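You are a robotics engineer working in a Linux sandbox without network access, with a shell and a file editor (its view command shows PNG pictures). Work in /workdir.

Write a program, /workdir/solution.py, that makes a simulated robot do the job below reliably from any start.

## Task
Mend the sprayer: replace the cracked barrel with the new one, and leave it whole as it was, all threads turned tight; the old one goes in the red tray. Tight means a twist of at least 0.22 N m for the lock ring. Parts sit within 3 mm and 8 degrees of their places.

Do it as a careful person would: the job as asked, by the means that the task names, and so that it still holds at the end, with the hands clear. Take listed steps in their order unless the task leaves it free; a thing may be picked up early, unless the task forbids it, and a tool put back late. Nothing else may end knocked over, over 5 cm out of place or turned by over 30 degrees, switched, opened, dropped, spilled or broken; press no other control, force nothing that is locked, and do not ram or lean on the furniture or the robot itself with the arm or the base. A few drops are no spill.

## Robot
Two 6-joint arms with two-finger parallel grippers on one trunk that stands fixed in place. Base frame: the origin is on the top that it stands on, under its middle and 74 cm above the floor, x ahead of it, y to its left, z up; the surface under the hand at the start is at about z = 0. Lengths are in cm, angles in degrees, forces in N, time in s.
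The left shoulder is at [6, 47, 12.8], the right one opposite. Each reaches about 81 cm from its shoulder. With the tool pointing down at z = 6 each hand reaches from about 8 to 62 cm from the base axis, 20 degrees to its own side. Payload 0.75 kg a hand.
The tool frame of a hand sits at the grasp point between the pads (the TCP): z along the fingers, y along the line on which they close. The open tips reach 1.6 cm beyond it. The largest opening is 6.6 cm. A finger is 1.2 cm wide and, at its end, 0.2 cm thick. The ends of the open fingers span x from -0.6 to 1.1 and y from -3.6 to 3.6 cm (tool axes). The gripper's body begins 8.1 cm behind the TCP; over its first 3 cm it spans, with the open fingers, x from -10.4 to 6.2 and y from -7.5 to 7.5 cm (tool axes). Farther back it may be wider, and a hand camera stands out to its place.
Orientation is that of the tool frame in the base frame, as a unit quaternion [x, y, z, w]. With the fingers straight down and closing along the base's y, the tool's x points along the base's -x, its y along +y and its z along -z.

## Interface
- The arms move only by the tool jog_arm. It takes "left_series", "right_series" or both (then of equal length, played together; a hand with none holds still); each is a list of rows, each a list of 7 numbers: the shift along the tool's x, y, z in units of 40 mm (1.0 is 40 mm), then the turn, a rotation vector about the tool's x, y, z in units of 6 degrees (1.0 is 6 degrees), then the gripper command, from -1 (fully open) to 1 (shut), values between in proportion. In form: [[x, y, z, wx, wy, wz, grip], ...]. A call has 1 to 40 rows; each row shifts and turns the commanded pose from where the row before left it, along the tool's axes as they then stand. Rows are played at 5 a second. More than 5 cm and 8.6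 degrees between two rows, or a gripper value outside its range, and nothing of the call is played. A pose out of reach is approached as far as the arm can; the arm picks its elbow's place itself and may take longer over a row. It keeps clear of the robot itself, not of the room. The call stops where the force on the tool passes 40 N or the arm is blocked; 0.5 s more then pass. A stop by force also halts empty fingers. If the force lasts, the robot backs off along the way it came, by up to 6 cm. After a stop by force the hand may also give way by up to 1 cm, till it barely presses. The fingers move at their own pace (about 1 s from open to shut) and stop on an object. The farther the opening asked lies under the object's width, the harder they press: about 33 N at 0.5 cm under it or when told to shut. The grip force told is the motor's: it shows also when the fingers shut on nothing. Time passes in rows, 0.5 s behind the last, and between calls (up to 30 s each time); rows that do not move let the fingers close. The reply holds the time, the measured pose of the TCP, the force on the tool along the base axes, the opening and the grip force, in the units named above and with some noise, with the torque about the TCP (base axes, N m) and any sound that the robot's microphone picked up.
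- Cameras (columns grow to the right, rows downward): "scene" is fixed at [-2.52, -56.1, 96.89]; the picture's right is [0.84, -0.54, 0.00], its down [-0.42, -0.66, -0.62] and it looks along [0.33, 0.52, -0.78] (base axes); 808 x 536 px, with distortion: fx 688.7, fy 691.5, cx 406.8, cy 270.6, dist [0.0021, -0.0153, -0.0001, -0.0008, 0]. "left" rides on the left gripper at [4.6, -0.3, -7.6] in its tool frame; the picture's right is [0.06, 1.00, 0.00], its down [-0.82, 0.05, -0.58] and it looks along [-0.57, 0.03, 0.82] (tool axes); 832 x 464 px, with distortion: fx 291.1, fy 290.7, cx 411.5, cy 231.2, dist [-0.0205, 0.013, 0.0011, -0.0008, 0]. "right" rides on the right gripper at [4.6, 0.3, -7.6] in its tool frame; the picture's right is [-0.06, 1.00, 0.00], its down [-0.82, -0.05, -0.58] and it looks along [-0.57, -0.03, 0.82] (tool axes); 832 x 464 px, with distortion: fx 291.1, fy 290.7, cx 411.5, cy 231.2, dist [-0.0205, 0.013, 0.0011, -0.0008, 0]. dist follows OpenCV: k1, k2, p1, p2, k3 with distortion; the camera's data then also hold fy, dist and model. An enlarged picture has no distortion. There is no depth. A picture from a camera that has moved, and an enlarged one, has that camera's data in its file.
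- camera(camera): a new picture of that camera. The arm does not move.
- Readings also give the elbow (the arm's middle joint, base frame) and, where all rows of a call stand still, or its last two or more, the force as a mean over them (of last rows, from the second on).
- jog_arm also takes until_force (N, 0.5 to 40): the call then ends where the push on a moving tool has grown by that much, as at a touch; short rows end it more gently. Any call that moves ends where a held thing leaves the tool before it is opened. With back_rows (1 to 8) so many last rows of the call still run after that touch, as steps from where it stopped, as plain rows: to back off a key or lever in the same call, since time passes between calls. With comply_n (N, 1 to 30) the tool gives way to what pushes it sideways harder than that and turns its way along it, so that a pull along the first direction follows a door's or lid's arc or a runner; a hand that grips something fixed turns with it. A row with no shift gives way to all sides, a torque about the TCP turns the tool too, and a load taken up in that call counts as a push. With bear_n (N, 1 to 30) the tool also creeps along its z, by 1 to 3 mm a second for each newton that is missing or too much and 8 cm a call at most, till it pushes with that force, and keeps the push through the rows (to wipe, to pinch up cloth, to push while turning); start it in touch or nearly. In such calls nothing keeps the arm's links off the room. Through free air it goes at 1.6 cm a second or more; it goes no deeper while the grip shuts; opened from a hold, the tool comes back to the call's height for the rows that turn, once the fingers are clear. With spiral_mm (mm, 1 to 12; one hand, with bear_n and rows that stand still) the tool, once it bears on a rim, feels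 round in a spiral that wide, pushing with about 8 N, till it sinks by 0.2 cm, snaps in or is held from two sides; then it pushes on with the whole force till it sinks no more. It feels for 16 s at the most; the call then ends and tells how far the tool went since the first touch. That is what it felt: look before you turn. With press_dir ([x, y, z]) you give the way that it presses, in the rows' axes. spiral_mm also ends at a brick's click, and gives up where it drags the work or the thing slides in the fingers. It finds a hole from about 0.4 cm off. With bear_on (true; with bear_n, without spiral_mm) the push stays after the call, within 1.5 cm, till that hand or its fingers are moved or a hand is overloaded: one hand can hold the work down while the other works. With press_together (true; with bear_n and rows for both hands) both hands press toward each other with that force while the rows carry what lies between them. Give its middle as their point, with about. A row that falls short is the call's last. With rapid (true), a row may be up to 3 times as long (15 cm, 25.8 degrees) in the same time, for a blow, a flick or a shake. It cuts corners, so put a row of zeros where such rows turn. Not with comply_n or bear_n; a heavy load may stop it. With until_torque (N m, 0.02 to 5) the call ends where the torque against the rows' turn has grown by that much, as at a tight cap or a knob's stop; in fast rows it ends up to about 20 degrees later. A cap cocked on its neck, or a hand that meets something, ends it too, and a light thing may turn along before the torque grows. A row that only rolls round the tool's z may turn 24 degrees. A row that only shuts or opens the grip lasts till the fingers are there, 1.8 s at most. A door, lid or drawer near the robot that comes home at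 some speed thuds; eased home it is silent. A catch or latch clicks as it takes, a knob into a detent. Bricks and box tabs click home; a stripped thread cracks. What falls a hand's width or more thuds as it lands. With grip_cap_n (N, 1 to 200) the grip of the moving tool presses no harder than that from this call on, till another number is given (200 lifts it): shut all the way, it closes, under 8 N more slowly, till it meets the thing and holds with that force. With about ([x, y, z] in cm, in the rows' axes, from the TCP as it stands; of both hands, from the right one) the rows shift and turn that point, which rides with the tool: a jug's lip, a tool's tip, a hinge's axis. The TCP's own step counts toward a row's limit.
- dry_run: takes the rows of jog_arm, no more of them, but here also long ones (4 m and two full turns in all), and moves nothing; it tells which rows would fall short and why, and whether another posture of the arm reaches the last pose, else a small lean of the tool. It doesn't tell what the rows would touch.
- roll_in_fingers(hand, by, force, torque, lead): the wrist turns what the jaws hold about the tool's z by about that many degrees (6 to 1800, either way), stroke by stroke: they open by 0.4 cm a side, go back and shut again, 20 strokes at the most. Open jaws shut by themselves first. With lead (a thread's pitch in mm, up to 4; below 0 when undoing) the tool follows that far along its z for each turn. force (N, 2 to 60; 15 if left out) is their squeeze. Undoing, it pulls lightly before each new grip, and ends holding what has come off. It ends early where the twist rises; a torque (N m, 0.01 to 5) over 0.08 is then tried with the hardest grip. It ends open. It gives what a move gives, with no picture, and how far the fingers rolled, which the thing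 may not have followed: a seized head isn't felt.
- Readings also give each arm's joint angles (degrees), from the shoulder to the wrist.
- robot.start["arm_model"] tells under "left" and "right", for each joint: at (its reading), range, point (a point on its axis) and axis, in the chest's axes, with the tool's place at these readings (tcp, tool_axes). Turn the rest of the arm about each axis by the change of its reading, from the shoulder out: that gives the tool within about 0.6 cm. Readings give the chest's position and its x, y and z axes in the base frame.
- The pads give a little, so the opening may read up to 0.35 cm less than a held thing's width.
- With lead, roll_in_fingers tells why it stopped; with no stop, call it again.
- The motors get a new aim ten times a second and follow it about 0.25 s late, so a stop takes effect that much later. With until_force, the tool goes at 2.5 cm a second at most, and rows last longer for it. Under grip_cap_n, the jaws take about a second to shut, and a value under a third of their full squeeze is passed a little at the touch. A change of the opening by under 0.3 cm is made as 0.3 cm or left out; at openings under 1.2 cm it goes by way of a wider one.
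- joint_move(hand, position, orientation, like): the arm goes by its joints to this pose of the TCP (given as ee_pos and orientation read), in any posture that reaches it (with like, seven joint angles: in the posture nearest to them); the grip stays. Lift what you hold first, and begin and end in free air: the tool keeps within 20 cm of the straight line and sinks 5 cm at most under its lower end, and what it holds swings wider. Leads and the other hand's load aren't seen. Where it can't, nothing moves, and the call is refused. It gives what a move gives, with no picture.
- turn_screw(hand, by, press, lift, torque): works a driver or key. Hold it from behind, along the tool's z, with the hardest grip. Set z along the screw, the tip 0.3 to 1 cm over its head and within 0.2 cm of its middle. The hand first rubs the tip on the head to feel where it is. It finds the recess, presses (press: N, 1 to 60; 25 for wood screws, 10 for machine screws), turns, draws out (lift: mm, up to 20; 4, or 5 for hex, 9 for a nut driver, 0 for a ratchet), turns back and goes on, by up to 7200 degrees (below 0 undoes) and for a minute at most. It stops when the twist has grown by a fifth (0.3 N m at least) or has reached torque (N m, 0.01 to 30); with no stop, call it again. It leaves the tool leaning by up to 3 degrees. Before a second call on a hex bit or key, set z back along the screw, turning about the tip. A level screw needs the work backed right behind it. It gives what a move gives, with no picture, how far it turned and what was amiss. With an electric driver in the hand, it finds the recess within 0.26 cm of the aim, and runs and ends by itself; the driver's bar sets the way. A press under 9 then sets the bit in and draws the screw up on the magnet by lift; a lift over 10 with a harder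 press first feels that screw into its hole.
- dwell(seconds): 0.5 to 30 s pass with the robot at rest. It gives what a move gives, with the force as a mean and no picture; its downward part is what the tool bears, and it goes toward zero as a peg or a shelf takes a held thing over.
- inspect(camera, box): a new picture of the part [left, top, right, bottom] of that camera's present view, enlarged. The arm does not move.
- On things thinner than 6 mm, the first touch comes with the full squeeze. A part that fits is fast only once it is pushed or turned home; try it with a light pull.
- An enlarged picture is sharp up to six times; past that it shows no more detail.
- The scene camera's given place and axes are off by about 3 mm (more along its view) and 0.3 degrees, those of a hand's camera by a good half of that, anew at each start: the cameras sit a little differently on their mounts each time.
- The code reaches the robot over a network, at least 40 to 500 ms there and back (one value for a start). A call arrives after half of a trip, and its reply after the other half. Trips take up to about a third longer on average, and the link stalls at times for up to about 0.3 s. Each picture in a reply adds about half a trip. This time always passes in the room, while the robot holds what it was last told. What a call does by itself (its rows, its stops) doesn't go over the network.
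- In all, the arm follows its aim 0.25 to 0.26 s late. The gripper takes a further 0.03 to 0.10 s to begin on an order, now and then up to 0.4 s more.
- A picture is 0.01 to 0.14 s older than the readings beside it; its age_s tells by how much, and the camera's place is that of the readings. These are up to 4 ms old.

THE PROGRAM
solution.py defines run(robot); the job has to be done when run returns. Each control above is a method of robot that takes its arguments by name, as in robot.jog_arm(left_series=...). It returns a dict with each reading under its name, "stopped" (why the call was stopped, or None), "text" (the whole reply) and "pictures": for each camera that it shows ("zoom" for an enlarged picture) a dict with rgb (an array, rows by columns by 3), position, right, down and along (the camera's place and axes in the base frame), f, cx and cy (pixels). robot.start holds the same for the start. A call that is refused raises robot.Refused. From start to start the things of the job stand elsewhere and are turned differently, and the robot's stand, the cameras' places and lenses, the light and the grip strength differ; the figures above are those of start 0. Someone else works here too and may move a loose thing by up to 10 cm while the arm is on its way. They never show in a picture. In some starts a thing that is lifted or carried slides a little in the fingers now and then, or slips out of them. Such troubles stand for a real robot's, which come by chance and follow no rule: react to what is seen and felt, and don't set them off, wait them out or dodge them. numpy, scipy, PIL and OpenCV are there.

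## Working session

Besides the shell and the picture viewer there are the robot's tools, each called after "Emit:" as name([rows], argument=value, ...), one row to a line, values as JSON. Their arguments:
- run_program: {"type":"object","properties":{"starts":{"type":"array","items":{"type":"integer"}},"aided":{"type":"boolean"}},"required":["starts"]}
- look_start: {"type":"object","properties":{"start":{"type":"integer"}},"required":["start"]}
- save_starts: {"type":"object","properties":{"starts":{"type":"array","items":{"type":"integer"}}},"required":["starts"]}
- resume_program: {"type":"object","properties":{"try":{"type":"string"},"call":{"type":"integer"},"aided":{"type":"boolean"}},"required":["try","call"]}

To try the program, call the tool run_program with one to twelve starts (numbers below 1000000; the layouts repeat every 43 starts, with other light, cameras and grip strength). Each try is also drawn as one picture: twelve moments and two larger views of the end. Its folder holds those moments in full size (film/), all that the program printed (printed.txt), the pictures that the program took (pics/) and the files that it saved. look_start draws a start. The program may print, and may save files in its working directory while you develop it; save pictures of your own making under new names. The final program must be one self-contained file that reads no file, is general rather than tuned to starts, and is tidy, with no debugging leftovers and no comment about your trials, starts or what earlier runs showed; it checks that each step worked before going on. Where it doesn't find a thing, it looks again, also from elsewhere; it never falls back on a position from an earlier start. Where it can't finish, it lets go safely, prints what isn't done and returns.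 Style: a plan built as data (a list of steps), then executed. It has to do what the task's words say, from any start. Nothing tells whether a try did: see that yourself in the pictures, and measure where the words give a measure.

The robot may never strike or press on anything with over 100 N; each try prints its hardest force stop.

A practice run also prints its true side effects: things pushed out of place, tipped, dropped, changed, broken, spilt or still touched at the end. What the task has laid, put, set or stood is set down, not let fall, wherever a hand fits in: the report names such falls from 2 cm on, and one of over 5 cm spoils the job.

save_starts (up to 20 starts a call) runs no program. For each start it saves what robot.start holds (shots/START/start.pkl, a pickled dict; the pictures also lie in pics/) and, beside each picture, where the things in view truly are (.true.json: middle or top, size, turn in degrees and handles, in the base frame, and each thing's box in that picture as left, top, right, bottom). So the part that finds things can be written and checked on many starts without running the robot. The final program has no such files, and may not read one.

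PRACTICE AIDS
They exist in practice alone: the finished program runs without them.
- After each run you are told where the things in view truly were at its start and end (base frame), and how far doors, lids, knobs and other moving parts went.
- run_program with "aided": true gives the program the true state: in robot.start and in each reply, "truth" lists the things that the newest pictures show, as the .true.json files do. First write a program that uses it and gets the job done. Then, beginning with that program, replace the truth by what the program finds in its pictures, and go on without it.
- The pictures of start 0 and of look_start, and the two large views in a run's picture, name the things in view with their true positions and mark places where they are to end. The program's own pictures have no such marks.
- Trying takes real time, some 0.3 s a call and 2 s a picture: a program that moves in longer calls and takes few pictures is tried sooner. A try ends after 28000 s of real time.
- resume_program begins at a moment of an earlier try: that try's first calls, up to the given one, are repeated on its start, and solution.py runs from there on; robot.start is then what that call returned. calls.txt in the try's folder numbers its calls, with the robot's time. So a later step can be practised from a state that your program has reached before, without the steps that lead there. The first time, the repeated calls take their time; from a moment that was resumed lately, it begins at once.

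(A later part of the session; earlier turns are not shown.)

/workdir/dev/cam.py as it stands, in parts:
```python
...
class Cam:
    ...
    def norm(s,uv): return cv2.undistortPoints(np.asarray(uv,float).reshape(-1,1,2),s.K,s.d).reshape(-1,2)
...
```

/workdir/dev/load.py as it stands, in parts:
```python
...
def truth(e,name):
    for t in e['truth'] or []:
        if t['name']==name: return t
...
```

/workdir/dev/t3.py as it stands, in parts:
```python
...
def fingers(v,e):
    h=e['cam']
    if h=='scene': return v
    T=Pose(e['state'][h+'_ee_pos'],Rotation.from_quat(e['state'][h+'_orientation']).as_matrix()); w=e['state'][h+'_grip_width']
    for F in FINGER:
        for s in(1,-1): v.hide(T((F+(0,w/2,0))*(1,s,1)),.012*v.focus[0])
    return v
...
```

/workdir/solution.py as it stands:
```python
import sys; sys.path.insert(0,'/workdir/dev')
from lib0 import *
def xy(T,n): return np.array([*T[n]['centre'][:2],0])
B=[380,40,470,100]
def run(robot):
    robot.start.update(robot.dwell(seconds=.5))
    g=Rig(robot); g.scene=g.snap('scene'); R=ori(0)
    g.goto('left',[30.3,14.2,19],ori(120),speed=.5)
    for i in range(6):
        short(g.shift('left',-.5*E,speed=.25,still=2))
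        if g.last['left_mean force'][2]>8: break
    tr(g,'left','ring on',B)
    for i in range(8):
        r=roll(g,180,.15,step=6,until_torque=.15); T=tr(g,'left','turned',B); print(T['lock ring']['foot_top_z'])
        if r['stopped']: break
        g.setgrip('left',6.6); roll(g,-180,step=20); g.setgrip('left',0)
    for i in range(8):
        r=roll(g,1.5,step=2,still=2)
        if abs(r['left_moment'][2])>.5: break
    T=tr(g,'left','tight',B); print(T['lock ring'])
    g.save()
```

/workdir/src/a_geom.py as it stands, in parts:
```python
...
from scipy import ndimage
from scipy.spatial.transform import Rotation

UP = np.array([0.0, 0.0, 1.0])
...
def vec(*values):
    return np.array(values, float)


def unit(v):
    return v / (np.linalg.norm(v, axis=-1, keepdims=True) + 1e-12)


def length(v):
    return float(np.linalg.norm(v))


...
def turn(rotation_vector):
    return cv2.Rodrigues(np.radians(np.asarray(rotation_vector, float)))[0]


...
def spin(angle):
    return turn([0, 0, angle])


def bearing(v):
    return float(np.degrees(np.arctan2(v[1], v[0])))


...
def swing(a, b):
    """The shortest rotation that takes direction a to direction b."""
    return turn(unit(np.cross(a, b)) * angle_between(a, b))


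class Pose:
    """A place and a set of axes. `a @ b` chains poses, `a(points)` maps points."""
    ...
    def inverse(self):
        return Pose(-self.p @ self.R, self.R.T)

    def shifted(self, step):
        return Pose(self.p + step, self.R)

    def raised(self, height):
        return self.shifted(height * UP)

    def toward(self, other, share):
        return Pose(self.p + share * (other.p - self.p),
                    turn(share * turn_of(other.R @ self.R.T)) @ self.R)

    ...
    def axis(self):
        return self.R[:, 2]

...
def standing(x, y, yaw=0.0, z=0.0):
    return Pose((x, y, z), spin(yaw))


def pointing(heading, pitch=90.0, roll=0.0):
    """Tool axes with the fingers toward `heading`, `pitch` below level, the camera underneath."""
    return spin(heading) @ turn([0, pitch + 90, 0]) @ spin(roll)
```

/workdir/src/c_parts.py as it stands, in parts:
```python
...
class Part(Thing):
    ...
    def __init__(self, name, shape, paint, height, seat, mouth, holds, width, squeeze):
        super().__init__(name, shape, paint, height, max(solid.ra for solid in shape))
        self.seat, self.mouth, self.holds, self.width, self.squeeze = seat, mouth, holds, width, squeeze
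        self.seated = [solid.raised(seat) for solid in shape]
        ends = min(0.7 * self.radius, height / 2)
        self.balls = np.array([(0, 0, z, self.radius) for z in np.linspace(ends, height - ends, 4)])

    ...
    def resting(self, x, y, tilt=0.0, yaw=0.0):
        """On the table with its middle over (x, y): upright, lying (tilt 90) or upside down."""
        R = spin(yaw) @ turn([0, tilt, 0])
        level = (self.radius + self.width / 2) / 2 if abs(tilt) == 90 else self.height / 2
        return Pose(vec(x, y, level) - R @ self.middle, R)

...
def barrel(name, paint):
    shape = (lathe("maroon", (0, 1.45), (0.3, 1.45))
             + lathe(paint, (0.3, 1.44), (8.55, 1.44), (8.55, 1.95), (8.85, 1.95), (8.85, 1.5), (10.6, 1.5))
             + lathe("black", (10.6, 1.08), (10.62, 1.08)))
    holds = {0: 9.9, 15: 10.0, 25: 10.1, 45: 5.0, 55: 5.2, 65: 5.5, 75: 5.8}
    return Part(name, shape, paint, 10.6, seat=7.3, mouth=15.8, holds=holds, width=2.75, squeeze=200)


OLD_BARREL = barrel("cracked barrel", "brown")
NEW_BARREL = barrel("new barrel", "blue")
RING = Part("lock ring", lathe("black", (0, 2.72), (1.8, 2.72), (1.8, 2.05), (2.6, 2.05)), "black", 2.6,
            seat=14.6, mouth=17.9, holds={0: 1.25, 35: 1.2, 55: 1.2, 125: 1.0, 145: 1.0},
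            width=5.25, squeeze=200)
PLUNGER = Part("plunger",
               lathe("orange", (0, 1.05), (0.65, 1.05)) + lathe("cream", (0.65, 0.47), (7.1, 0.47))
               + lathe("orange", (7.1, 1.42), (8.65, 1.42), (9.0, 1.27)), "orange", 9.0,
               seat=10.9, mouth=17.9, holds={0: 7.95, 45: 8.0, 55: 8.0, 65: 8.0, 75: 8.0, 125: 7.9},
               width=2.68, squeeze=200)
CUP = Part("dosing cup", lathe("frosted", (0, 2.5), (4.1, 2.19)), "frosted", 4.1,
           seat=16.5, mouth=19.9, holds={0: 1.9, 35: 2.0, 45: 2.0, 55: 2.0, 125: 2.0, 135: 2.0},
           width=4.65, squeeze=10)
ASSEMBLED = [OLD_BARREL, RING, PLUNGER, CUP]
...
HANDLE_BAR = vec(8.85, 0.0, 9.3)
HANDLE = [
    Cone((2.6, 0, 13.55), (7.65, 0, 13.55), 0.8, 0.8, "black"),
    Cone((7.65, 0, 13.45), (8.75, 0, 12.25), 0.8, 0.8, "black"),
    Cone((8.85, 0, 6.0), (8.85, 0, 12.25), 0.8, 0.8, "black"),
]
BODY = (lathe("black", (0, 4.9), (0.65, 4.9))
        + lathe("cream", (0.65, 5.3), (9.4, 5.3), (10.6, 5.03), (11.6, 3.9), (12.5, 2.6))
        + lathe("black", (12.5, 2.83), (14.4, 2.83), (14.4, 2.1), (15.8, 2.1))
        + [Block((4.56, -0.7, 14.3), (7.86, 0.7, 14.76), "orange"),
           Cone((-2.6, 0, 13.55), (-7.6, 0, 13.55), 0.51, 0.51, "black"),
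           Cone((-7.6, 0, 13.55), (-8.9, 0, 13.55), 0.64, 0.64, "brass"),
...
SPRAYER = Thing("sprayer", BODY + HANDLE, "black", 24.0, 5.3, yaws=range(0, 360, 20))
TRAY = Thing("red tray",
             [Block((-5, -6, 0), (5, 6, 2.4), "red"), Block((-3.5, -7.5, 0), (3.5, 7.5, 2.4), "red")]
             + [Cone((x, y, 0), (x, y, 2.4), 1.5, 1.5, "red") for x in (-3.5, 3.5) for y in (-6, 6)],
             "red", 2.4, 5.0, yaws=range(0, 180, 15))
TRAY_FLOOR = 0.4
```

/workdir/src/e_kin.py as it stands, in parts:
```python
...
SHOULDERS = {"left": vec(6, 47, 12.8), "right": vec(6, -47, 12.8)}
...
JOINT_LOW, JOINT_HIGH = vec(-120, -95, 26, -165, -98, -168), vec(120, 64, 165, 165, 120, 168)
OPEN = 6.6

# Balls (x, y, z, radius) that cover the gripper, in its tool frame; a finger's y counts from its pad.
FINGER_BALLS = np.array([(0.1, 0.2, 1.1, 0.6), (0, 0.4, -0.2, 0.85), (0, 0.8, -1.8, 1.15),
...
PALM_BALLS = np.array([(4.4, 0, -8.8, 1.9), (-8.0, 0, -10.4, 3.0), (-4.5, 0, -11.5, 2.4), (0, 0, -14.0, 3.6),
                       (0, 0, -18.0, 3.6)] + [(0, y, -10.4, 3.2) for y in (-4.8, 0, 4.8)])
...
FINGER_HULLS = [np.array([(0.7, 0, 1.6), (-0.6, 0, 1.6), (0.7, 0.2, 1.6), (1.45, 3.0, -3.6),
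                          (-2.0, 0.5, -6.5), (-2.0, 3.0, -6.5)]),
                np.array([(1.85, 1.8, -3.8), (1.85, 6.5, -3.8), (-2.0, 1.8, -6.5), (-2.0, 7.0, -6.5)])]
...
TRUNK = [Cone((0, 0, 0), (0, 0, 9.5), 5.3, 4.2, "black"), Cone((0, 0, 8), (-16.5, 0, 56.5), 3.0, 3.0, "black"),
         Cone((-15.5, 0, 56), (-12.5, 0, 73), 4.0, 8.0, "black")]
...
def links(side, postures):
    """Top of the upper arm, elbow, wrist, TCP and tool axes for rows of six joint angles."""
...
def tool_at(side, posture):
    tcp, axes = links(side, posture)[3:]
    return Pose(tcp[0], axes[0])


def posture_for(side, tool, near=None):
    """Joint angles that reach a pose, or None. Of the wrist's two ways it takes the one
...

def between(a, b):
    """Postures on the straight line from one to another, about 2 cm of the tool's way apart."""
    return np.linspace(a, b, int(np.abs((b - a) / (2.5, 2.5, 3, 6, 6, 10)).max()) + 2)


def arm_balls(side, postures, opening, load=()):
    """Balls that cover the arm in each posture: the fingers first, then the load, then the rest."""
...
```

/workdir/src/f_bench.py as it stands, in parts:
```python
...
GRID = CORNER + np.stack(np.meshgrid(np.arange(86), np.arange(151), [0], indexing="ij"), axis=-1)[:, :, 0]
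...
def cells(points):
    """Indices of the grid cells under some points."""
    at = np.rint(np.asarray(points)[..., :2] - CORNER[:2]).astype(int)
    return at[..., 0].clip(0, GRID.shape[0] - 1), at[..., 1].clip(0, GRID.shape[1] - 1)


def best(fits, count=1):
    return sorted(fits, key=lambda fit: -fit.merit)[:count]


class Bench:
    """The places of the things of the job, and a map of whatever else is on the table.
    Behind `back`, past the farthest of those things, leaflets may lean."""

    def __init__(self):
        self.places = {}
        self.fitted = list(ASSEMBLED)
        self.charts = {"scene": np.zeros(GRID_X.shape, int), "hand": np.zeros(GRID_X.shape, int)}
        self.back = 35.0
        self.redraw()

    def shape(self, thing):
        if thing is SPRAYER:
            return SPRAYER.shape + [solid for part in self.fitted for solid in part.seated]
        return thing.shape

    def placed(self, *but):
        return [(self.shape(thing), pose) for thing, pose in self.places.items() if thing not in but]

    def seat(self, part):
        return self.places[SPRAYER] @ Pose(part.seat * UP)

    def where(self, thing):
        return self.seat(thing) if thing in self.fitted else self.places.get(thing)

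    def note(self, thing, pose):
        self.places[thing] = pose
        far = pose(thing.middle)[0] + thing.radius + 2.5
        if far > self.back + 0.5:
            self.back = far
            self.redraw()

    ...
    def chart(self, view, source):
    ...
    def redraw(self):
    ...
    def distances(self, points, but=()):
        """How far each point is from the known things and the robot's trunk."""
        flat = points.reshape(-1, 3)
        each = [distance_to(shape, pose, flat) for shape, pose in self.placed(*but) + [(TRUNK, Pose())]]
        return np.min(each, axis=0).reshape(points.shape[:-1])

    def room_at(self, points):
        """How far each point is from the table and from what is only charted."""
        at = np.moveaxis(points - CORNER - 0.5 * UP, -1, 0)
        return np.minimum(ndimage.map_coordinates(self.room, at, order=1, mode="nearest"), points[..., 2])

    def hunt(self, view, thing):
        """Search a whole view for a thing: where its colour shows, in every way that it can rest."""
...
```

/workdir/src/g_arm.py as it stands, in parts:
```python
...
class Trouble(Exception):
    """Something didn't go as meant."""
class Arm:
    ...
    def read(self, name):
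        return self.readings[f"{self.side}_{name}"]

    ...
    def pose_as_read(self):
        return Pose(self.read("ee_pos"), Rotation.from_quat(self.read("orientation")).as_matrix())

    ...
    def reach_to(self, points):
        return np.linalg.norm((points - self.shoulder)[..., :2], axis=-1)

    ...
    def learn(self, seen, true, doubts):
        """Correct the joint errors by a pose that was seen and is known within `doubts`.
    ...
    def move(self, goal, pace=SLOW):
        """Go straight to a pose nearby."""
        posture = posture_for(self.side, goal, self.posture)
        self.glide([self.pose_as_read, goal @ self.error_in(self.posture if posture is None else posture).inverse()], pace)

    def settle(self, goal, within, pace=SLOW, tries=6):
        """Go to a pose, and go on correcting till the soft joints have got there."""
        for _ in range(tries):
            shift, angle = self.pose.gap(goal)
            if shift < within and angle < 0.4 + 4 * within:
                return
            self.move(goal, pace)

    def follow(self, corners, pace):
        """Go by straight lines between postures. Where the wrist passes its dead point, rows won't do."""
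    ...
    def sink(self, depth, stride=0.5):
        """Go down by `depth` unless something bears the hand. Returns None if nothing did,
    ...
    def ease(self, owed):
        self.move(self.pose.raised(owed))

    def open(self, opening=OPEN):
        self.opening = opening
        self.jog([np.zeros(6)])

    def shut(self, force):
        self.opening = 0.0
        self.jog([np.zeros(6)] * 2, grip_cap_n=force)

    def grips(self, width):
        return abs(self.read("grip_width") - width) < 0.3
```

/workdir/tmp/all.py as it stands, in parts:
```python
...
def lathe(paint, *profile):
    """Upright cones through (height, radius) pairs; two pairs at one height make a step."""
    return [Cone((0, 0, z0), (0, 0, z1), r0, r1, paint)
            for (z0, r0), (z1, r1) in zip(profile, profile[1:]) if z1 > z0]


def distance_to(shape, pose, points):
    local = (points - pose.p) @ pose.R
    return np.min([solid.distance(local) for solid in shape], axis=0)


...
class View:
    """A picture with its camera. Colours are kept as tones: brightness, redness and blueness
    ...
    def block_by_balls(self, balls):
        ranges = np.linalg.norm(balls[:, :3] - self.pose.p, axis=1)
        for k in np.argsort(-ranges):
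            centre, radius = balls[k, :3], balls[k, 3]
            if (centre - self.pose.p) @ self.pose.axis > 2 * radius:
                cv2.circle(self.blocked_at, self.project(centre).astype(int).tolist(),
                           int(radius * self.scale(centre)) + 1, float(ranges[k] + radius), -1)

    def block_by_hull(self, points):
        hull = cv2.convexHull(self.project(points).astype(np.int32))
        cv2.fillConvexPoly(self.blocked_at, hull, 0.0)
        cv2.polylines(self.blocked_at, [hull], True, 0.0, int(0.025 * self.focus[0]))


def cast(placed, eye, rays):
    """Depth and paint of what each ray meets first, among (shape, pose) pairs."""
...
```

```bash
cd /workdir; python3 - <<'E'
p='/workdir/src/c_parts.py'; s=open(p).read()
s=s.replace('''        self.seated = [solid.raised(seat) for solid in shape]
''','')
s=s.replace("75: 5.8}","75: 5.8, 125: 5.0}")
s=s.replace('''TRAY_FLOOR = 0.4
''','''TRAY_FLOOR = 0.4
HANDLE_WIDTH = 1.4
THREAD_PITCH, THREAD_TURN = 0.3, 720
''')
open(p,'w').write(s)
p='/workdir/src/f_bench.py'; s=open(p).read()
s=s.replace("self.fitted = list(ASSEMBLED)","self.fitted = {part: part.seat for part in ASSEMBLED}")
s=s.replace("[solid for part in self.fitted for solid in part.seated]","[solid.raised(height) for part, height in self.fitted.items() for solid in part.shape]")
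s=s.replace('''    def seat(self, part):
        return self.places[SPRAYER] @ Pose(part.seat * UP)

    def where(self, thing):
        return self.seat(thing) if thing in self.fitted else self.places.get(thing)

''','')
s=s.replace('''    """The places of the things of the job, and a map of whatever else is on the table.
    Behind `back`, past the farthest of those things, leaflets may lean."""''','''    """The places of the things of the job, the heights of the parts `fitted` in the sprayer, and a map
    of whatever else is on the table. Behind `back`, past the farthest thing, leaflets may lean."""''')
open(p,'w').write(s)
p='/workdir/src/a_geom.py'; s=open(p).read()
s=s.replace('''    def toward(self''','''    def turned(self, angle):
        return Pose(self.p, self.R @ spin(angle))

    def backed(self, distance):
        return self.shifted(-distance * self.axis)

    def toward(self''')
open(p,'w').write(s)
p='/workdir/src/e_kin.py'; s=open(p).read()
s=s.replace('''def between(''','''def postures_for(side, tools):
    """The postures through a row of poses, or None if one is out of reach or near the wrist's dead point."""
    postures = []
    for tool in tools:
        posture = posture_for(side, tool, postures[-1] if postures else None)
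        if posture is None or abs(posture[4]) < 18 or postures and posture[4] * postures[0][4] < 0:
            return None
        postures.append(posture)
    return np.array(postures)


def strain(postures):
    """How near a row of postures comes to the joints' limits, and how twisted it is."""
    margins = np.minimum(postures - JOINT_LOW, JOINT_HIGH - postures)
    return float(((15 - margins).clip(0).sum(axis=1) / 10 + np.abs(postures[:, 3:6:2]).sum(axis=1) / 300).max())


def lifted(side, posture, height, drawn_in):
    """A posture with the hand at least so high, and drawn toward the shoulder as far as that takes."""
    tool = tool_at(side, posture)
    inward = unit((SHOULDERS[side] - tool.p) * (1, 1, 0))
    for distance in range(drawn_in, 32, 2):
        found = posture_for(side, tool.raised(max(0, height - tool.p[2])).shifted(distance * inward), posture)
        if found is not None:
            return found
    return posture


def between(''')
open(p,'w').write(s)
E
cat > src/h_rig.py <<'E'


# ---------------------------------------------------------------- getting about and finding things

ROOMY = 3.0
SEARCH_SPOTS = [vec(x, y, 0) for x, y in ((28, 0), (28, -22), (28, 24), (12, -14), (12, 18), (44, -10), (44, 16),
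                                          (28, 44), (28, -38), (20, 66))]


def as_it_rests(thing, pose):
    """A fitted pose, made plumb if the thing stands and level about its axis if it lies."""
    middle = pose(thing.middle)
    if 30 < pose.tilt < 150:
        R = spin(bearing(pose.axis)) @ turn([0, pose.tilt, 0])
    else:
        R = swing(pose.axis, UP * np.sign(pose.axis[2])) @ pose.R
    return Pose(middle - R @ thing.middle, R)


class Rig:
    """Both arms, the cameras and the bench."""

    def __init__(self, robot):
        self.robot, self.bench = robot, Bench()
        readings = dict(robot.start)
        self.left, self.right = self.arms = [Arm(robot, side, readings) for side in ("left", "right")]

    @property
    def sprayer(self):
        return self.bench.places[SPRAYER]

    def gaps(self, arm, postures, but=(), opening=None):
        """For each posture and ball of the arm: the gap to what is known by shape, and to the rest."""
        balls = arm.balls(postures, opening)[:, :-4]
        centres, radii = balls[..., :3], balls[..., 3]
        other = self.right if arm is self.left else self.left
        theirs = other.balls(other.posture)[0]
        to_other = (distance.cdist(centres.reshape(-1, 3), theirs[:, :3]) - theirs[:, 3]).min(axis=1)
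        known = np.minimum(self.bench.distances(centres, but), to_other.reshape(radii.shape))
        return known - radii, self.bench.room_at(centres) - radii

    def rate(self, arm, choices, but=(), opening=None):
        """How good each choice (a row of poses) is: about the room it leaves, in cm; -inf if it won't do.
        The fingers and their load may come close to the table and into what is only charted."""
        rows = [postures_for(arm.side, poses) for poses in choices]
        able = [k for k, postures in enumerate(rows) if postures is not None]
        ratings = np.full(len(choices), -np.inf)
        if able:
            known, rest = self.gaps(arm, np.vstack([rows[k] for k in able]), but, opening)
            tips = known.shape[1] - len(PALM_BALLS) - 10
            room = np.minimum(np.minimum(known, rest)[:, tips:].min(axis=1), known[:, :tips].min(axis=1) + 1)
            room = np.where(room > 0.3, room.clip(0, ROOMY) + 0.3 * rest[:, :10].min(axis=1).clip(-2, 1), -np.inf)
            ratings[able] = room.reshape(len(able), -1).min(axis=1) - [strain(rows[k]) for k in able]
        return ratings

    def shortfall(self, arm, corners):
        """By how much a route comes too near something. Near its ends it may be as tight as they are."""
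        postures = np.vstack([between(a, b) for a, b in zip(corners, corners[1:])])
        way = np.r_[0, np.cumsum(np.linalg.norm(np.diff(links(arm.side, postures)[3], axis=0), axis=1))][:, None]
        return max((np.minimum(np.minimum(gap[0] + 0.2 * way, gap[-1] + 0.2 * (way[-1] - way)), ROOMY) - gap).max()
                   for gap in self.gaps(arm, postures))

    def travel(self, arm, goal):
        """Go to a pose through free air: straight there if that is clear, else over or round what is in the way."""
        start, end = arm.posture, posture_for(arm.side, goal)
        if end is None:
            raise Trouble(f"the {arm.side} arm can't reach {goal.p.round(1)}")
        routes = [[start, end]]
        for height, drawn_in in itertools.product((14, 21, 28, 35), (0, 10, 20)):
            up, over = (lifted(arm.side, posture, height, drawn_in) for posture in (start, end))
            straight_up, straight_over = (lifted(arm.side, posture, height, 0) for posture in (start, end))
            routes += [[start, up, end], [start, over, end], [start, up, over, end],
                       [start, straight_up, up, over, straight_over, end]]
        routes.sort(key=lambda corners: sum(len(between(a, b)) for a, b in zip(corners, corners[1:])))
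        tried = []
        for corners in routes:
            tried.append((self.shortfall(arm, corners), corners))
            if tried[-1][0] < 0.4:
                break
        shortfall, corners = min(tried, key=lambda case: case[0])
        if shortfall > ROOMY - 0.8:
            raise Trouble(f"the {arm.side} arm finds no clear way to {goal.p.round(1)}")
        arm.follow(corners, BRISK if arm.load else FAST)

    def go_home(self, arm):
        home = Pose(arm.shoulder * (1, 1, 0) + (23, 0, 33), pointing(0))
        if max(arm.pose.gap(home)) > 6:
            self.travel(arm, home)

    def go_to_look(self, arm, thing, point, aside=0):
        """Bring the hand's camera to where it sees a point, from `aside` of the shoulder's bearing."""
        choices, drawbacks = [], []
        for swung, back, above in itertools.product((0, -25, 25, -50, 50), (12, 18, 24, 32), (0, 5, 10)):
            heading = bearing(point - arm.shoulder) + aside + swung
            height = max(21, thing.height + 3) + above
            pose = Pose(point * (1, 1, 0) + spin(heading) @ (-back, 0, height), pointing(heading))
            eye = pose(CAMERA_PLACE)
            hidden = cast(self.bench.placed(thing) + [(TRUNK, Pose())], eye, unit(point - eye)[None])[0][0]
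            choices.append([pose])
            drawbacks.append(abs(swung) / 50 + back / 12 + above / 10 + 3 * (hidden < length(point - eye)))
        ratings = self.rate(arm, choices) - drawbacks
        if np.isfinite(ratings.max()):
            self.travel(arm, choices[ratings.argmax()][0])
        return np.isfinite(ratings.max())

    def view(self, arm=None):
        """A new picture from a hand's camera, or from the scene camera."""
        name = arm.side if arm else "scene"
        picture = self.robot.camera(camera=name)["pictures"][name]
        view = View(picture, arm.pose @ arm.pose_as_read.inverse() if arm else Pose())
        for each in self.arms:
            balls = arm_balls(each.side, each.posture, each.read("grip_width"))[0] + (0, 0, 0, 0.6)
            view.block_by_balls(balls[-14:] if each is arm else balls)
        for hull, side in itertools.product(FINGER_HULLS if arm else (), (-1, 1)):
            view.block_by_hull(arm.pose((hull + (0, arm.read("grip_width") / 2 + 0.1, 0)) * (1, side, 1)))
        return view

    def locate(self, view, thing, radius):
        """Fit a thing within `radius` of where it was; if it isn't there, anywhere in the view."""
        pose, fits = self.bench.places.get(thing), []
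        if pose:
            loads = [(arm.load.shape, arm.pose @ arm.hold) for arm in self.arms if isinstance(arm.load, Part)]
            fits.append(fit_outline(view, self.bench.shape(thing), pose, pose(thing.middle),
                                    (radius, 0.3 + 0.1 * radius, 0.7 + 0.5 * radius, 6), radius,
                                    self.bench.placed(thing) + loads))
        if not fits or fits[0].merit < 0.6:
            fits.append(self.bench.hunt(view, thing))
        return best(fits)[0]

    def sight(self, arm, thing, radius):
        """Look at a thing with a hand's camera and note its place. The sprayer, while it stands free,
        also shows the arm how it is off. Returns the view, or None if the thing isn't seen."""
        view, before = self.view(arm), self.bench.places.get(thing)
        fit = self.locate(view, thing, radius)
        if not fit:
            return None
        if thing is not SPRAYER:
            self.bench.note(thing, as_it_rests(thing, fit.pose))
        elif self.right.load is SPRAYER:
            self.bench.note(thing, fit.pose)
        else:
            stayed = before and not arm.errors.any() and (np.less(before.gap(fit.pose), (4.5, 12))).all()
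            true, level = (before, 1.0) if stayed else (fit.pose, 20.0)
            middle = Pose(thing.middle)
            change = arm.learn(fit.pose @ middle, standing(*true(thing.middle)[:2], true.yaw) @ middle,
                               (level, level, 0.25, 0.7, 0.7, 1.2 * level))
            view.pose = change @ view.pose
            self.bench.note(thing, as_it_rests(thing, change @ fit.pose))
        return view

    def overlook(self, *things):
        """Chart the table from the scene camera, after noting where it shows these things."""
        view = self.view()
        for thing in things:
            fit = self.locate(view, thing, 3.0)
            if fit:
                self.bench.places[thing] = as_it_rests(thing, fit.pose)
        self.bench.chart(view, "scene")

    def find(self, thing, arms=None):
        """Get a close look at a thing: where it is thought to be, then from elsewhere, then all over."""
        arms = arms or [arm for arm in self.arms if arm.load is None]
        if thing not in self.bench.places:
            self.overlook(thing)
        hint = self.bench.places.get(thing)
        looks = [(hint(thing.middle), aside) for aside in (0, 50, -50) if hint]
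        for point, aside in looks + [(spot, 0) for spot in SEARCH_SPOTS]:
            arm = min(arms, key=lambda arm: arm.reach_to(point) - 10 * (arm is self.left))
            for other in self.arms:
                if other is not arm and other.load is None:
                    self.go_home(other)
            if self.go_to_look(arm, thing, point, aside):
                view = self.sight(arm, thing, 4.0)
                if view:
                    return self.bench.chart(view, "hand")
        self.bench.places.pop(thing, None)
        raise Trouble(f"the {thing.name} is nowhere to be seen")
E
cat > src/i_handling.py <<'E'


# ---------------------------------------------------------------- picking up and setting down

class Handling(Rig):
    """Carrying the round parts, with the fingers always closing along the part's own y."""

    work_place = None

    def opening_for(self, part):
        return min(OPEN, part.width + 3.0)

    def grasps(self, arm, part, leans):
        """The best way to take a part from the table at each lean: (rating, the part's pose, grasp)."""
        ways = []
        for lean, roll in itertools.product(leans, (0, 180)):
            grasp = part.grasp(lean, roll)
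            angles = [angle for angle in range(-180, 180, 15) if lean or not roll]
            places = [self.bench.places[part].turned(angle) for angle in angles]
            able = [k for k, place in enumerate(places) if abs(place.R[2, 1]) < 0.1 and (place @ grasp).axis[2] < -0.2]
            ratings = self.rate(arm, [[(places[k] @ grasp).backed(7), places[k] @ grasp] for k in able], [part],
                                self.opening_for(part))
            ratings += [0.6 * (angles[k] == 0) - lean / 100 for k in able]
            if able and np.isfinite(ratings.max()):
                ways.append((ratings.max(), places[able[ratings.argmax()]], grasp))
        return sorted(ways, key=lambda way: -way[0])

    def awkwardness(self, part, spots):
        """How ill some spots on the table suit a part that is to wait for the left hand."""
        reach = self.left.reach_to(spots)
        work, sprayer = (np.linalg.norm((spots - pose.p)[:, :2], axis=1) for pose in (self.work_place, self.sprayer))
        crowd = np.minimum(self.bench.distances(spots + 9 * UP, [part]), self.bench.distances(spots, [part]) + 3)
        return (0.03 * work + 0.25 * (reach - 46).clip(0) + 0.25 * (25 - reach).clip(0)
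                + 0.25 * (18 - np.minimum(work, sprayer)).clip(0) + 0.25 * (11 - crowd).clip(0))

    def ways_down(self, arm, part, hold, places, costs):
        """The best of some poses to set a part down in: (rating, pose)."""
        tools = [place @ hold.inverse() for place in places]
        ratings = self.rate(arm, [[tool.raised(5), tool] for tool in tools], [part], self.opening_for(part)) - costs
        return ratings.max(), places[ratings.argmax()]

    def parking(self, arm, part, hold, tilt=0):
        """Where on the bare table an arm can best leave a part: (rating, pose)."""
        spots = GRID[::2, ::2].reshape(-1, 3)
        bare = self.bench.bare_within[cells(spots)]
        able = (bare > part.radius + 1) & (self.bench.distances(spots, [part]) > part.radius + 3)
        able &= arm.reach_to(spots) < 57 + 20 * length(hold.axis[:2])
        spots = spots[able]
        costs = self.awkwardness(part, spots) + 0.3 * (part.radius + 4 - bare[able]).clip(0)
        order = np.argsort(costs)
        for first in range(0, min(len(order), 400), 20):
            cases = list(itertools.product(order[first:first + 20], range(0, 360, 30)))
            way = self.ways_down(arm, part, hold, [part.resting(*spots[k, :2], tilt, yaw) for k, yaw in cases],
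                                 costs[[k for k, _ in cases]])
            if np.isfinite(way[0]):
                return way
        return -np.inf, None

    def close_on(self, arm, part, grasp):
        arm.shut(part.squeeze)
        if not arm.grips(part.width):
            raise Trouble(f"the fingers didn't close on the {part.name}")
        arm.load, arm.hold = part, grasp.inverse()

    def pick_up(self, arm, part, place, grasp):
        self.bench.places[part] = place
        arm.opening = self.opening_for(part)
        self.travel(arm, (place @ grasp).backed(7))
        for radius, back in ((3.0, 2.5), (0.8, 0.0)):
            seen = self.sight(arm, part, radius)
            if not seen or (np.greater(self.bench.places[part].gap(place), (4.0, 25))).any():
                self.bench.places.pop(part)
                raise Trouble(f"the {part.name} isn't where it was")
            goal = (self.bench.places[part] @ grasp).backed(back)
            arm.move(goal.backed(1.5), BRISK if back else SLOW)
            arm.settle(goal, 0.15 + 0.1 * back)
        self.close_on(arm, part, grasp)
        self.bench.places.pop(part)
        arm.move(arm.pose.raised(5), SLOW)

    def check_hold(self, arm, view):
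        """See how the load now sits in the fingers."""
        if not arm.grips(arm.load.width):
            raise Trouble(f"the {arm.load.name} has slipped")
        fit = fit_outline(view, arm.load.shape, arm.pose @ arm.hold, arm.pose.p, (0.2, 0.25, 3, 0.1), 0.8,
                          self.bench.placed())
        if fit:
            arm.hold = arm.pose.inverse() @ fit.pose

    def set_down(self, arm, place):
        """Lower the load, from over its place, till it rests there, and leave it."""
        part = arm.load
        arm.settle((place @ arm.hold.inverse()).raised(1.2), 0.4)
        owed = arm.sink(3.0)
        if owed is None or abs((arm.pose @ arm.hold).p[2] - place.p[2]) > 1.2:
            raise Trouble(f"the {part.name} didn't come to rest")
        arm.ease(owed)
        self.bench.places[part] = as_it_rests(part, arm.pose @ arm.hold)
        arm.load = None
        arm.open(self.opening_for(part))
        arm.move(arm.pose.backed(6), SLOW)

    def park(self, arm, tilt=0):
        rating, place = self.parking(arm, arm.load, arm.hold, tilt)
        if place is None:
            raise Trouble(f"there is no room to set the {arm.load.name} down")
        self.travel(arm, (place @ arm.hold.inverse()).raised(5))
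        self.check_hold(arm, self.view(arm))
        self.set_down(arm, place)

    def is_at_hand(self, part):
        place = self.bench.places[part]
        return (place.tilt < 10 and bool(self.grasps(self.left, part, [0]))
                and (self.right.load is SPRAYER or self.awkwardness(part, place.p[None])[0] < 2.0))

    def bring(self, part):
        """Get a part to stand upright where the left hand can take it from above. That may take
        the right hand first, or laying it on its side if it is upside down."""
        for _ in range(5):
            if part not in self.bench.places:
                self.find(part)
            if self.is_at_hand(part):
                return
            tilts = (90, -90) if self.bench.places[part].tilt > 150 else (0,)
            ways = [(rating + self.parking(arm, part, grasp.inverse(), tilt)[0] - 5 * bool(arm.load), arm, place, grasp, tilt)
                    for arm in self.arms for rating, place, grasp in self.grasps(arm, part, part.holds)[:4]
                    for tilt in tilts]
            rating, arm, place, grasp, tilt = max(ways, key=lambda way: way[0], default=[-np.inf] * 5)
            if not np.isfinite(rating):
                break
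            if arm.load is SPRAYER:
                self.let_go_of_sprayer()
            other = self.right if arm is self.left else self.left
            if other.load is None:
                self.go_home(other)
            self.pick_up(arm, part, place, grasp)
            self.park(arm, tilt)
        raise Trouble(f"the {part.name} is out of the hands' reach")
E
cat > src/j_job.py <<'E'


# ---------------------------------------------------------------- the job

HANDLE_GRASPS = [Pose(HANDLE_BAR, pointing(180 + aside, pitch)).backed(0.2)
                 for aside in range(-75, 76, 15) for pitch in (15, 25, 35, 45)]
HANDLE_OPENING, STEADYING_FORCE = 5.0, 15
# What the right hand has to keep out of: the sprayer but for its bar, and the left hand turning over it.
ROUND_THE_HANDLE = BODY + HANDLE[:2] + lathe("black", (15, 3.5), (22.5, 7.0), (22.5, 11.0), (45, 11.0))
STROKE = 270


class Job(Handling):
    """The right hand slides the sprayer to where the left can work on it from above, and steadies it."""

    first_place = None
    handle_grasp = None

    def survey(self):
        for arm in self.arms:
            self.go_home(arm)
        self.overlook(SPRAYER, TRAY, NEW_BARREL)
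        for arm in (self.right, self.left):
            self.find(SPRAYER, [arm])
        self.find(TRAY, [self.left])
        self.find(NEW_BARREL)
        self.overlook()

    def scraping(self, targets):
        """By how much the sprayer would come too near something on its straight way to each target."""
        start = self.sprayer.p * (1, 1, 0)
        way = start + np.linspace(0, 1, 16)[:, None, None] * (targets - start)
        room = np.minimum(self.bench.free_within[cells(way)] + 0.5,
                          self.bench.distances(way + UP, [SPRAYER, NEW_BARREL])) - SPRAYER.radius
        wanted = np.minimum(2.0, room[0] + 0.2 * np.linalg.norm(way - start, axis=2))
        return (wanted - room).max(axis=0).clip(0)

    def rate_handle_grasps(self, target, but=()):
        arm, rows = self.right, []
        for grasp in HANDLE_GRASPS:
            rows.append([(self.sprayer @ grasp).backed(7)]
                        + [self.sprayer.toward(target, share) @ grasp for share in np.linspace(0, 1, 5)])
        ratings = self.rate(arm, rows, [SPRAYER, *but], HANDLE_OPENING)
        for k in np.flatnonzero(np.isfinite(ratings)):
            balls = arm.balls(postures_for(arm.side, rows[k])[-1], HANDLE_OPENING)[0]
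            gaps = distance_to(ROUND_THE_HANDLE, target, balls[:, :3]) - balls[:, 3]
            room = min(gaps[:10].min() + 1.5, gaps[10:].min())
            ratings[k] += (min(room, ROOMY) - ROOMY if room > 1 else -np.inf) - abs(HANDLE_GRASPS[k].axis[1])
        return ratings

    def choose_work_place(self):
        spots = GRID[::2, ::2].reshape(-1, 3)
        spots = np.vstack([self.sprayer.p * (1, 1, 0), spots])
        reach = self.left.reach_to(spots)
        headroom = np.minimum(self.bench.distances(spots + 27 * UP, [SPRAYER]), self.bench.room_at(spots + 27 * UP))
        spots = spots[(reach > 28) & (reach < 45.5) & (headroom > 13)]
        costs = (0.1 * np.linalg.norm(spots - self.sprayer.p, axis=1) + 2 * self.scraping(spots)
                 + 0.4 * (self.left.reach_to(spots) - 41).clip(0))
        ways = []
        for k in np.argsort(costs)[:60]:
            if ways and max(way[0] for way in ways) > ROOMY - 1 - costs[k]:
                break
            target = standing(*spots[k, :2], self.sprayer.yaw)
            ways.append((self.rate_handle_grasps(target, [NEW_BARREL]).max() - costs[k], target))
        rating, self.work_place = max(ways, key=lambda way: way[0])
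        if not np.isfinite(rating):
            raise Trouble("there is no place where both hands reach the sprayer")

    def grip_handle(self, force):
        self.right.shut(force)
        if not self.right.grips(HANDLE_WIDTH):
            raise Trouble("the fingers didn't close on the sprayer's handle")
        self.right.load, self.right.hold = SPRAYER, self.right.pose.inverse() @ self.sprayer

    def slide(self, target):
        arm = self.right
        start = arm.pose
        end = start.shifted((target.p - self.sprayer.p) * (1, 1, 0))
        legs = int(start.gap(end)[0] / 6) + 1
        for share in np.arange(1, legs + 1) / legs:
            arm.move(start.toward(end, share), SLOW)
        self.bench.places[SPRAYER] = self.sprayer.shifted((arm.pose.p - start.p) * (1, 1, 0))
        if not arm.grips(HANDLE_WIDTH):
            raise Trouble("the sprayer's handle has slipped")

    def hold_sprayer(self):
        """Take the handle, slide the sprayer to the work place, let it settle there and steady it."""
        arm = self.right
        if arm.load is SPRAYER:
            return
        self.go_home(self.left)
        self.overlook()
        self.choose_work_place()
        planned = self.sprayer
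        grasp = HANDLE_GRASPS[self.rate_handle_grasps(self.work_place).argmax()]
        arm.opening = HANDLE_OPENING
        self.travel(arm, (planned @ grasp).backed(7))
        if not self.sight(arm, SPRAYER, 3.0) or np.greater(self.sprayer.gap(planned), (3.0, 15)).any():
            self.find(SPRAYER, [arm])
            raise Trouble("the sprayer isn't where it was")
        self.first_place = self.first_place or self.sprayer
        arm.move((self.sprayer @ grasp).backed(2.5), SLOW)
        arm.settle(self.sprayer @ grasp, 0.2)
        self.grip_handle(200)
        self.slide(self.work_place)
        arm.load = None
        arm.open(HANDLE_OPENING)
        self.go_to_look(self.left, SPRAYER, self.sprayer(SPRAYER.middle))
        if not self.sight(self.left, SPRAYER, 3.0) or self.left.reach_to(self.sprayer.p) > 47:
            raise Trouble("the sprayer didn't come along")
        self.grip_handle(STEADYING_FORCE)

    def let_go_of_sprayer(self):
        self.right.load = None
        self.right.open(HANDLE_OPENING)
        self.right.move(self.right.pose.backed(7), SLOW)

    def in_line(self, height, aside=0):
        """A part's pose on the sprayer's axis, turned as suits the left wrist."""
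        heading = bearing(self.work_place.p - self.left.shoulder) + aside
        return (self.sprayer @ Pose(height * UP)).turned(heading - self.sprayer.yaw)

    def sight_sprayer(self, radius):
        view = self.sight(self.left, SPRAYER, radius)
        if not view:
            raise Trouble("the left hand's camera doesn't find the sprayer")
        return view

    def reach_for(self, part, aside=0):
        """Bring the open fingers down round a part that is in the sprayer."""
        def goal():
            return self.in_line(self.bench.fitted[part], aside) @ part.grasp()

        arm, top = self.left, max(height + each.height for each, height in self.bench.fitted.items())
        over = top + 2.6 - goal().p[2]
        arm.opening = OPEN
        self.travel(arm, goal().raised(over + 3))
        self.sight_sprayer(2.0)
        arm.settle(goal().raised(over), 0.3)
        self.sight_sprayer(0.8)
        arm.move(goal().raised(over / 2), SLOW)
        arm.settle(goal(), 0.15)

    def draw_out(self, part):
        arm = self.left
        self.hold_sprayer()
        self.reach_for(part)
        self.close_on(arm, part, part.grasp())
        height = self.bench.fitted.pop(part)
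        arm.move(arm.pose.raised(part.mouth + 2.5 - height), SLOW)

    def remove(self, part):
        if part in self.bench.fitted:
            self.draw_out(part)
            self.park(self.left)

    def stroke(self, sense):
        """Grip the ring afresh, with the wrist wound back for a stroke that way."""
        arm = self.left
        arm.open()
        arm.roll(-sense * STROKE / 2 - arm.posture[5])
        arm.settle(self.in_line(self.bench.fitted[RING], sense * STROKE / 2) @ RING.grasp(), 0.15)
        self.close_on(arm, RING, RING.grasp())
        arm.load = None

    def unscrew(self):
        arm = self.left
        self.hold_sprayer()
        self.reach_for(RING, -STROKE / 2)
        for count in range(1, 4):
            self.stroke(-1)
            if count == 1:
                arm.roll(-30, 3.0)
            arm.move(arm.pose.raised(0.2))
            arm.roll(-STROKE / 2 - arm.posture[5], 14.0)
            self.bench.fitted[RING] = RING.seat + THREAD_PITCH * min(count * STROKE, THREAD_TURN) / 360
        arm.open()
        arm.move(arm.pose.raised(5))

    def discard(self, part):
        arm = self.left
        if part in self.bench.fitted:
            self.draw_out(part)
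        for _ in range(3):
            tray = self.bench.places[TRAY]
            cases = list(itertools.product((0, -1.5, 1.5), (0, -3.5, 3.5), range(0, 360, 30)))
            rating, place = self.ways_down(arm, part, arm.hold, [tray @ standing(*case, TRAY_FLOOR) for case in cases],
                                           [0.2 * length(case[:2]) for case in cases])
            self.travel(arm, (place @ arm.hold.inverse()).raised(7))
            view = self.sight(arm, TRAY, 3.0)
            if view and length((self.bench.places[TRAY].p - tray.p)[:2]) < 3:
                break
        self.check_hold(arm, view)
        self.set_down(arm, place.shifted((self.bench.places[TRAY].p - tray.p) * (1, 1, 0)))

    def insert(self, part, seat, aside=0):
        """Line the load up with the sprayer's axis and lower it till it bears on its seat."""
        def goal(height):
            return self.in_line(height, aside) @ arm.hold.inverse()

        def height():
            return (self.sprayer.inverse() @ arm.pose @ arm.hold).p[2]

        arm = self.left
        self.travel(arm, goal(part.mouth + 3))
        for _ in range(4):
            for radius, over in ((1.5, 1.6), (0.6, 0.7)):
                self.check_hold(arm, self.sight_sprayer(radius))
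                arm.settle(goal(part.mouth + over), 0.1 * over + 0.03)
            owed = arm.sink(1.6)
            owed = owed or arm.sink(height() - seat - 0.8, 2.0) or arm.sink(2.5)
            if owed and abs(height() - seat) < 0.5:
                return owed
            arm.move(goal(part.mouth + 3), SLOW)
        raise Trouble(f"the {part.name} doesn't go in")

    def take_from_table(self, part):
        self.bring(part)
        self.hold_sprayer()
        self.pick_up(self.left, part, *self.grasps(self.left, part, [0])[0][1:])

    def install(self, part):
        arm = self.left
        self.take_from_table(part)
        arm.ease(self.insert(part, part.seat))
        arm.load, self.bench.fitted[part] = None, part.seat
        arm.open()
        arm.move(arm.pose.raised(5), SLOW)
        self.sight_sprayer(0.8)

    def screw_on(self):
        arm = self.left
        loose = RING.seat + THREAD_PITCH * THREAD_TURN / 360
        self.take_from_table(RING)
        owed = self.insert(RING, loose, STROKE / 2)
        arm.load, self.bench.fitted[RING] = None, loose
        arm.roll(STROKE, 10.0)
        arm.ease(owed - 0.3)
        self.bench.fitted[RING] -= THREAD_PITCH * STROKE / 360

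    def tighten(self):
        arm = self.left
        for count in range(3):
            self.stroke(1)
            start = arm.posture[5]
            stopped = arm.roll(STROKE, 10.0 if count == 0 else 3.0, until_torque=0.12)
            self.bench.fitted[RING] = max(RING.seat, self.bench.fitted[RING] - THREAD_PITCH * (arm.posture[5] - start) / 360)
            if stopped:
                break
        for _ in range(30):
            arm.roll(1.0)
            if arm.twist > 0.4:
                break
        arm.open()
        arm.move(arm.pose.raised(5), SLOW)
        self.sight_sprayer(0.8)

    def put_sprayer_back(self):
        self.go_home(self.left)
        self.hold_sprayer()
        self.grip_handle(200)
        self.slide(self.first_place)
        self.let_go_of_sprayer()

    def stand_clear(self):
        for arm in self.arms:
            self.go_home(arm)


PLAN = [
    ("look over the table", Job.survey),
    ("choose a place to work", Job.choose_work_place),
    ("bring the new barrel within reach", Job.bring, NEW_BARREL),
    ("slide the sprayer there and steady it", Job.hold_sprayer),
    ("take off the dosing cup", Job.remove, CUP),
    ("take out the plunger", Job.remove, PLUNGER),
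    ("unscrew the lock ring", Job.unscrew),
    ("take off the lock ring", Job.remove, RING),
    ("put the cracked barrel in the red tray", Job.discard, OLD_BARREL),
    ("put in the new barrel", Job.install, NEW_BARREL),
    ("start the lock ring on its thread", Job.screw_on),
    ("turn the lock ring tight", Job.tighten),
    ("put in the plunger", Job.install, PLUNGER),
    ("put on the dosing cup", Job.install, CUP),
    ("slide the sprayer back", Job.put_sprayer_back),
    ("take the hands clear", Job.stand_clear),
]


def carry_out(job, steps):
    for name, action, *arguments in steps:
        action(job, *arguments)
        print("done:", name)


def run(robot):
    carry_out(Job(robot), PLAN)
E
python3 - <<'E'
p='/workdir/src/a_geom.py'; s=open(p).read()
s=s.replace("from scipy.spatial.transform","from scipy.spatial.distance import cdist\nfrom scipy.spatial.transform")
open(p,'w').write(s)
p='/workdir/src/h_rig.py'; s=open(p).read()
s=s.replace("distance.cdist","cdist"); open(p,'w').write(s)
p='/workdir/src/e_kin.py'; s=open(p).read()
s=s.replace("OPEN = 6.6\n","OPEN = 6.6\nCAMERA_PLACE = vec(4.6, 0, -7.6)\n"); open(p,'w').write(s)
E
cat > dev/tail.py <<'E'


# ======================= development harness (never part of the final program) =======================
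import io as _io, pickle as _pk, time as _tm, glob as _gl, traceback as _tb, sys as _sys
np.set_printoptions(precision=2, suppress=True, linewidth=200)
_G = globals()
_THINGS = {t.name: t for t in (SPRAYER, TRAY, OLD_BARREL, NEW_BARREL, RING, PLUNGER, CUP)}
_TN = {SPRAYER: 'hand sprayer', TRAY: 'red tray', OLD_BARREL: 'cracked barrel', NEW_BARREL: 'barrel', RING: 'lock ring', PLUNGER: 'pump plunger', CUP: 'dosing cup'}
class _S: robot = None; job = None; depth = 0; fits = []; pic = -1; truth = {}; t0 = _tm.time()
class _Rec:
    def __init__(s, robot, n0=0):
        s.r = robot; s.start = robot.start; s.Refused = robot.Refused; s.n = n0; s.log = []; s.time = robot.start.get('time', 0)
    def __getattr__(s, name):
        f = getattr(s.r, name)
        def g(**kw):
            s.n += 1
            try: r = f(**kw)
            except s.Refused as e:
                s.log.append((s.n, name, kw, str(e))); _p('REFUSED', name, e); raise
            s.time = r.get('time', s.time)
            c = {k: v for k, v in r.items() if k != 'pictures'}
            c['pictures'] = {k: {**p, 'rgb': cv2.imencode('.png', np.asarray(p['rgb']), [cv2.IMWRITE_PNG_COMPRESSION, 1])[1]} for k, p in (r.get('pictures') or {}).items()}
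            if c['pictures']:
                _S.pic = s.n; _S.truth = {t['name']: t for t in r.get('truth') or []}
            s.log.append((s.n, name, kw, c))
            extra = [l for l in r['text'].split('\n') if l and not l.startswith(('left_', 'right_', 'chest', 'time'))]
            if extra and name not in ('camera', 'inspect'): _p('  NOTE', name, extra)
            return r
        return g
def _p(*a): print('%3d %6.1f %s' % (_S.robot.n, _S.robot.time, ' ' * _S.depth), *a)
def _f(x):
    if isinstance(x, Pose): return '<%s y%.0f t%.1f>' % (x.p, x.yaw, x.tilt)
    if isinstance(x, Thing): return x.name
    if isinstance(x, Arm): return x.side[0].upper()
    if isinstance(x, Fit): return 'q%.2f s%.2f %s' % (x.quality, x.share, _f(x.pose))
    if isinstance(x, View): return 'view'
    if isinstance(x, float): return '%.2f' % x
    if isinstance(x, (list, tuple)): return '[' + ' '.join(map(_f, x)) + ']'
    return str(x)
def _trace(cls, name, after=None, enter=True):
    if not hasattr(cls, name): return
    f = getattr(cls, name)
    def g(self, *a, **k):
        if enter: _p(name, *map(_f, ((self,) if isinstance(self, Arm) else ()) + a))
        _S.depth += 1; n = _S.robot.n
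        try: r = f(self, *a, **k)
        except Trouble as e:
            if not hasattr(e, 'told'): _p('TROUBLE', e); e.told = 1
            raise
        finally: _S.depth -= 1
        if after: after(self, r, _S.robot.n - n, *a, **k)
        return r
    setattr(cls, name, g)
def _state(arm): return '%s w%.2f F%s tw%.2f q6 %.1f' % (arm.pose.p, arm.read('grip_width'), np.array(arm.read('contact_force')), arm.twist, arm.posture[5])
def _tr(thing):
    t = _S.truth.get(_TN[thing])
    return 'TRUE %s y%.0f t%d' % (t['centre'], t['yaw'], t.get('tilt', 0)) if t else ''
def _mid(thing, pose): return pose(vec(.12, 0, 7.9) if thing is SPRAYER else thing.middle)
_fo = fit_outline
def fit_outline(view, shape, guess, pivot, freedom, radius, others=()):
    r = _fo(view, shape, guess, pivot, freedom, radius, others)
    if not _S.__dict__.get('hunting'): _keep(view, shape, guess, r, others, (pivot, freedom, radius))
    return r
def _keep(view, shape, guess, r, others, args):
    _S.fits.append(dict(n=_S.pic, cam=view.pose, blocked=cv2.imencode('.png', view.blocked_at.clip(0, 255).astype(np.uint8))[1], shape=shape, guess=guess, fit=r, others=others, args=args))
_hunt = Bench.hunt
def _hunt2(self, view, thing):
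    _S.hunting = True; t = _tm.time()
    try: r = _hunt(self, view, thing)
    finally: _S.hunting = False
    _p('hunt', thing.name, _f(r), '%.1fs' % (_tm.time() - t)); _keep(view, self.shape(thing), r.pose, r, self.placed(thing), None); return r
Bench.hunt = _hunt2
for _n in 'go_home find pick_up set_down park bring hold_sprayer slide reach_for draw_out stroke insert recover'.split(): _trace(Job, _n)
_trace(Job, 'travel', lambda s, r, n, arm, goal: _p('travel', _f(arm), _f(goal), 'off', arm.pose.p - goal.p, '%.1f' % arm.pose.gap(goal)[1], 'q', arm.posture.round()), False)
_trace(Job, 'locate', lambda s, r, n, view, thing, radius: _p('locate', thing.name, 'q%.2f s%.2f' % (r.quality, r.share), _mid(thing, r.pose), 'y%.1f t%.1f' % (r.pose.yaw, r.pose.tilt), _tr(thing)), False)
_trace(Job, 'check_hold', lambda s, r, n, arm, view: _p('hold', 'q%.2f s%.2f' % (_S.fits[-1]['fit'].quality, _S.fits[-1]['fit'].share), 'foot', arm.hold.p, 'axis', arm.hold.axis * 57.3, 'mid', _mid(arm.load, arm.pose @ arm.hold), _tr(arm.load)), False)
_trace(Job, 'choose_work_place', lambda s, r, n: _p('work place', _f(s.work_place), 'back', s.bench.back), False)
_trace(Arm, 'learn', lambda s, r, n, *a: _p('errors', _f(s), s.errors), False)
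_trace(Arm, 'settle', lambda s, r, n, goal, *a, **k: _p('settle', _f(s), n, 'calls off', s.pose.p - goal.p, '%.1f' % s.pose.gap(goal)[1]), False)
_trace(Arm, 'sink', lambda s, r, n, *a, **k: _p('sink', _f(a), n, 'calls owed', _f(r), _state(s)), False)
for _n in ('shut', 'open', 'roll', 'ease'): _trace(Arm, _n, (lambda _n: lambda s, r, n, *a, **k: _p(_n, _f(s), _f(a), _f(r), _state(s)))(_n), False)
class _P(_pk.Pickler):
    def persistent_id(s, o):
        if isinstance(o, Thing): return ('thing', o.name)
        if isinstance(o, _Rec): return ('robot', '')
        if isinstance(o, type) and _G.get(o.__name__) is o and o.__module__ == __name__: return ('class', o.__name__)
    def reducer_override(s, o):
        if type(o).__module__ == __name__ and not isinstance(o, type) and hasattr(o, '__dict__'): return (object.__new__, (type(o),), {k: v for k, v in o.__dict__.items() if k not in ('room',)})
        return NotImplemented
class _U(_pk.Unpickler):
    def persistent_load(s, i): return _THINGS[i[1]] if i[0] == 'thing' else _S.robot if i[0] == 'robot' else _G[i[1]]
def _dumps(o): b = _io.BytesIO(); _P(b).dump(o); return b.getvalue()
def _loads(b): return _U(_io.BytesIO(b)).load()
def run(robot):
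    points = {}
    if RESUME:
        n, blob = _pk.load(open(_gl.glob('/workdir/runs/%03d_*' % RESUME[0])[0] + '/points.pkl', 'rb'))[RESUME[1]]
        _S.robot = _Rec(robot, n); job = _loads(blob); job.bench.redraw()
    else:
        _S.robot = _Rec(robot); job = Job(_S.robot); job.left.readings.pop('pictures', 0)
    first = RESUME[1] if RESUME else 0
    def marked(k, action):
        def g(job, *a):
            job.left.readings.pop('pictures', 0)
            if k not in points: points[k] = (_S.robot.n, _dumps(job))
            _p('=== STEP', k, PLAN[k][0], 'real %.0f s' % (_tm.time() - _S.t0))
            return getattr(job, action.__name__)(*a) if action.__name__ != 'g' else action(job, *a)
        return g
    try:
        carry_out(job, [(st[0], marked(k, st[1]), *st[2:]) for k, st in enumerate(PLAN)][first:UPTO])
        if 'experiment' in _G: experiment(job)
    except Exception: print(_tb.format_exc())
    finally:
        _p('END real %.0f s cpu %.0f s' % (_tm.time() - _S.t0, _tm.process_time()))
        _pk.dump(points, open('points.pkl', 'wb')); _pk.dump(_S.robot.log, open('calls.pkl', 'wb')); open('fits.pkl', 'wb').write(_dumps(_S.fits))
E
cat > dev/build.py <<'E'
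"""build.py final | build.py [resume=RUN,STEP] [upto=N] [exp=FILE]"""
import sys,glob,pickle
src=''.join(open(f).read() for f in sorted(glob.glob('/workdir/src/*.py')))
o=dict(a.split('=') for a in sys.argv[1:] if '=' in a)
if 'final' not in sys.argv:
    res=tuple(map(int,o['resume'].split(','))) if 'resume' in o else None
    src+=f"\nRESUME={res}\nUPTO={o.get('upto')}\n"+open('/workdir/dev/tail.py').read()+(open(o['exp']).read() if 'exp' in o else '')
    if res:
        d=glob.glob('/workdir/runs/%03d_*'%res[0])[0]; print('resume',d.split('/')[-1],'call',pickle.load(open(d+'/points.pkl','rb'))[res[1]][0])
compile(src,'solution.py','exec'); open('/workdir/solution.py','w').write(src); print(src.count('\n'),'lines')
E
python3 dev/build.py
```

```text
1644 lines
```

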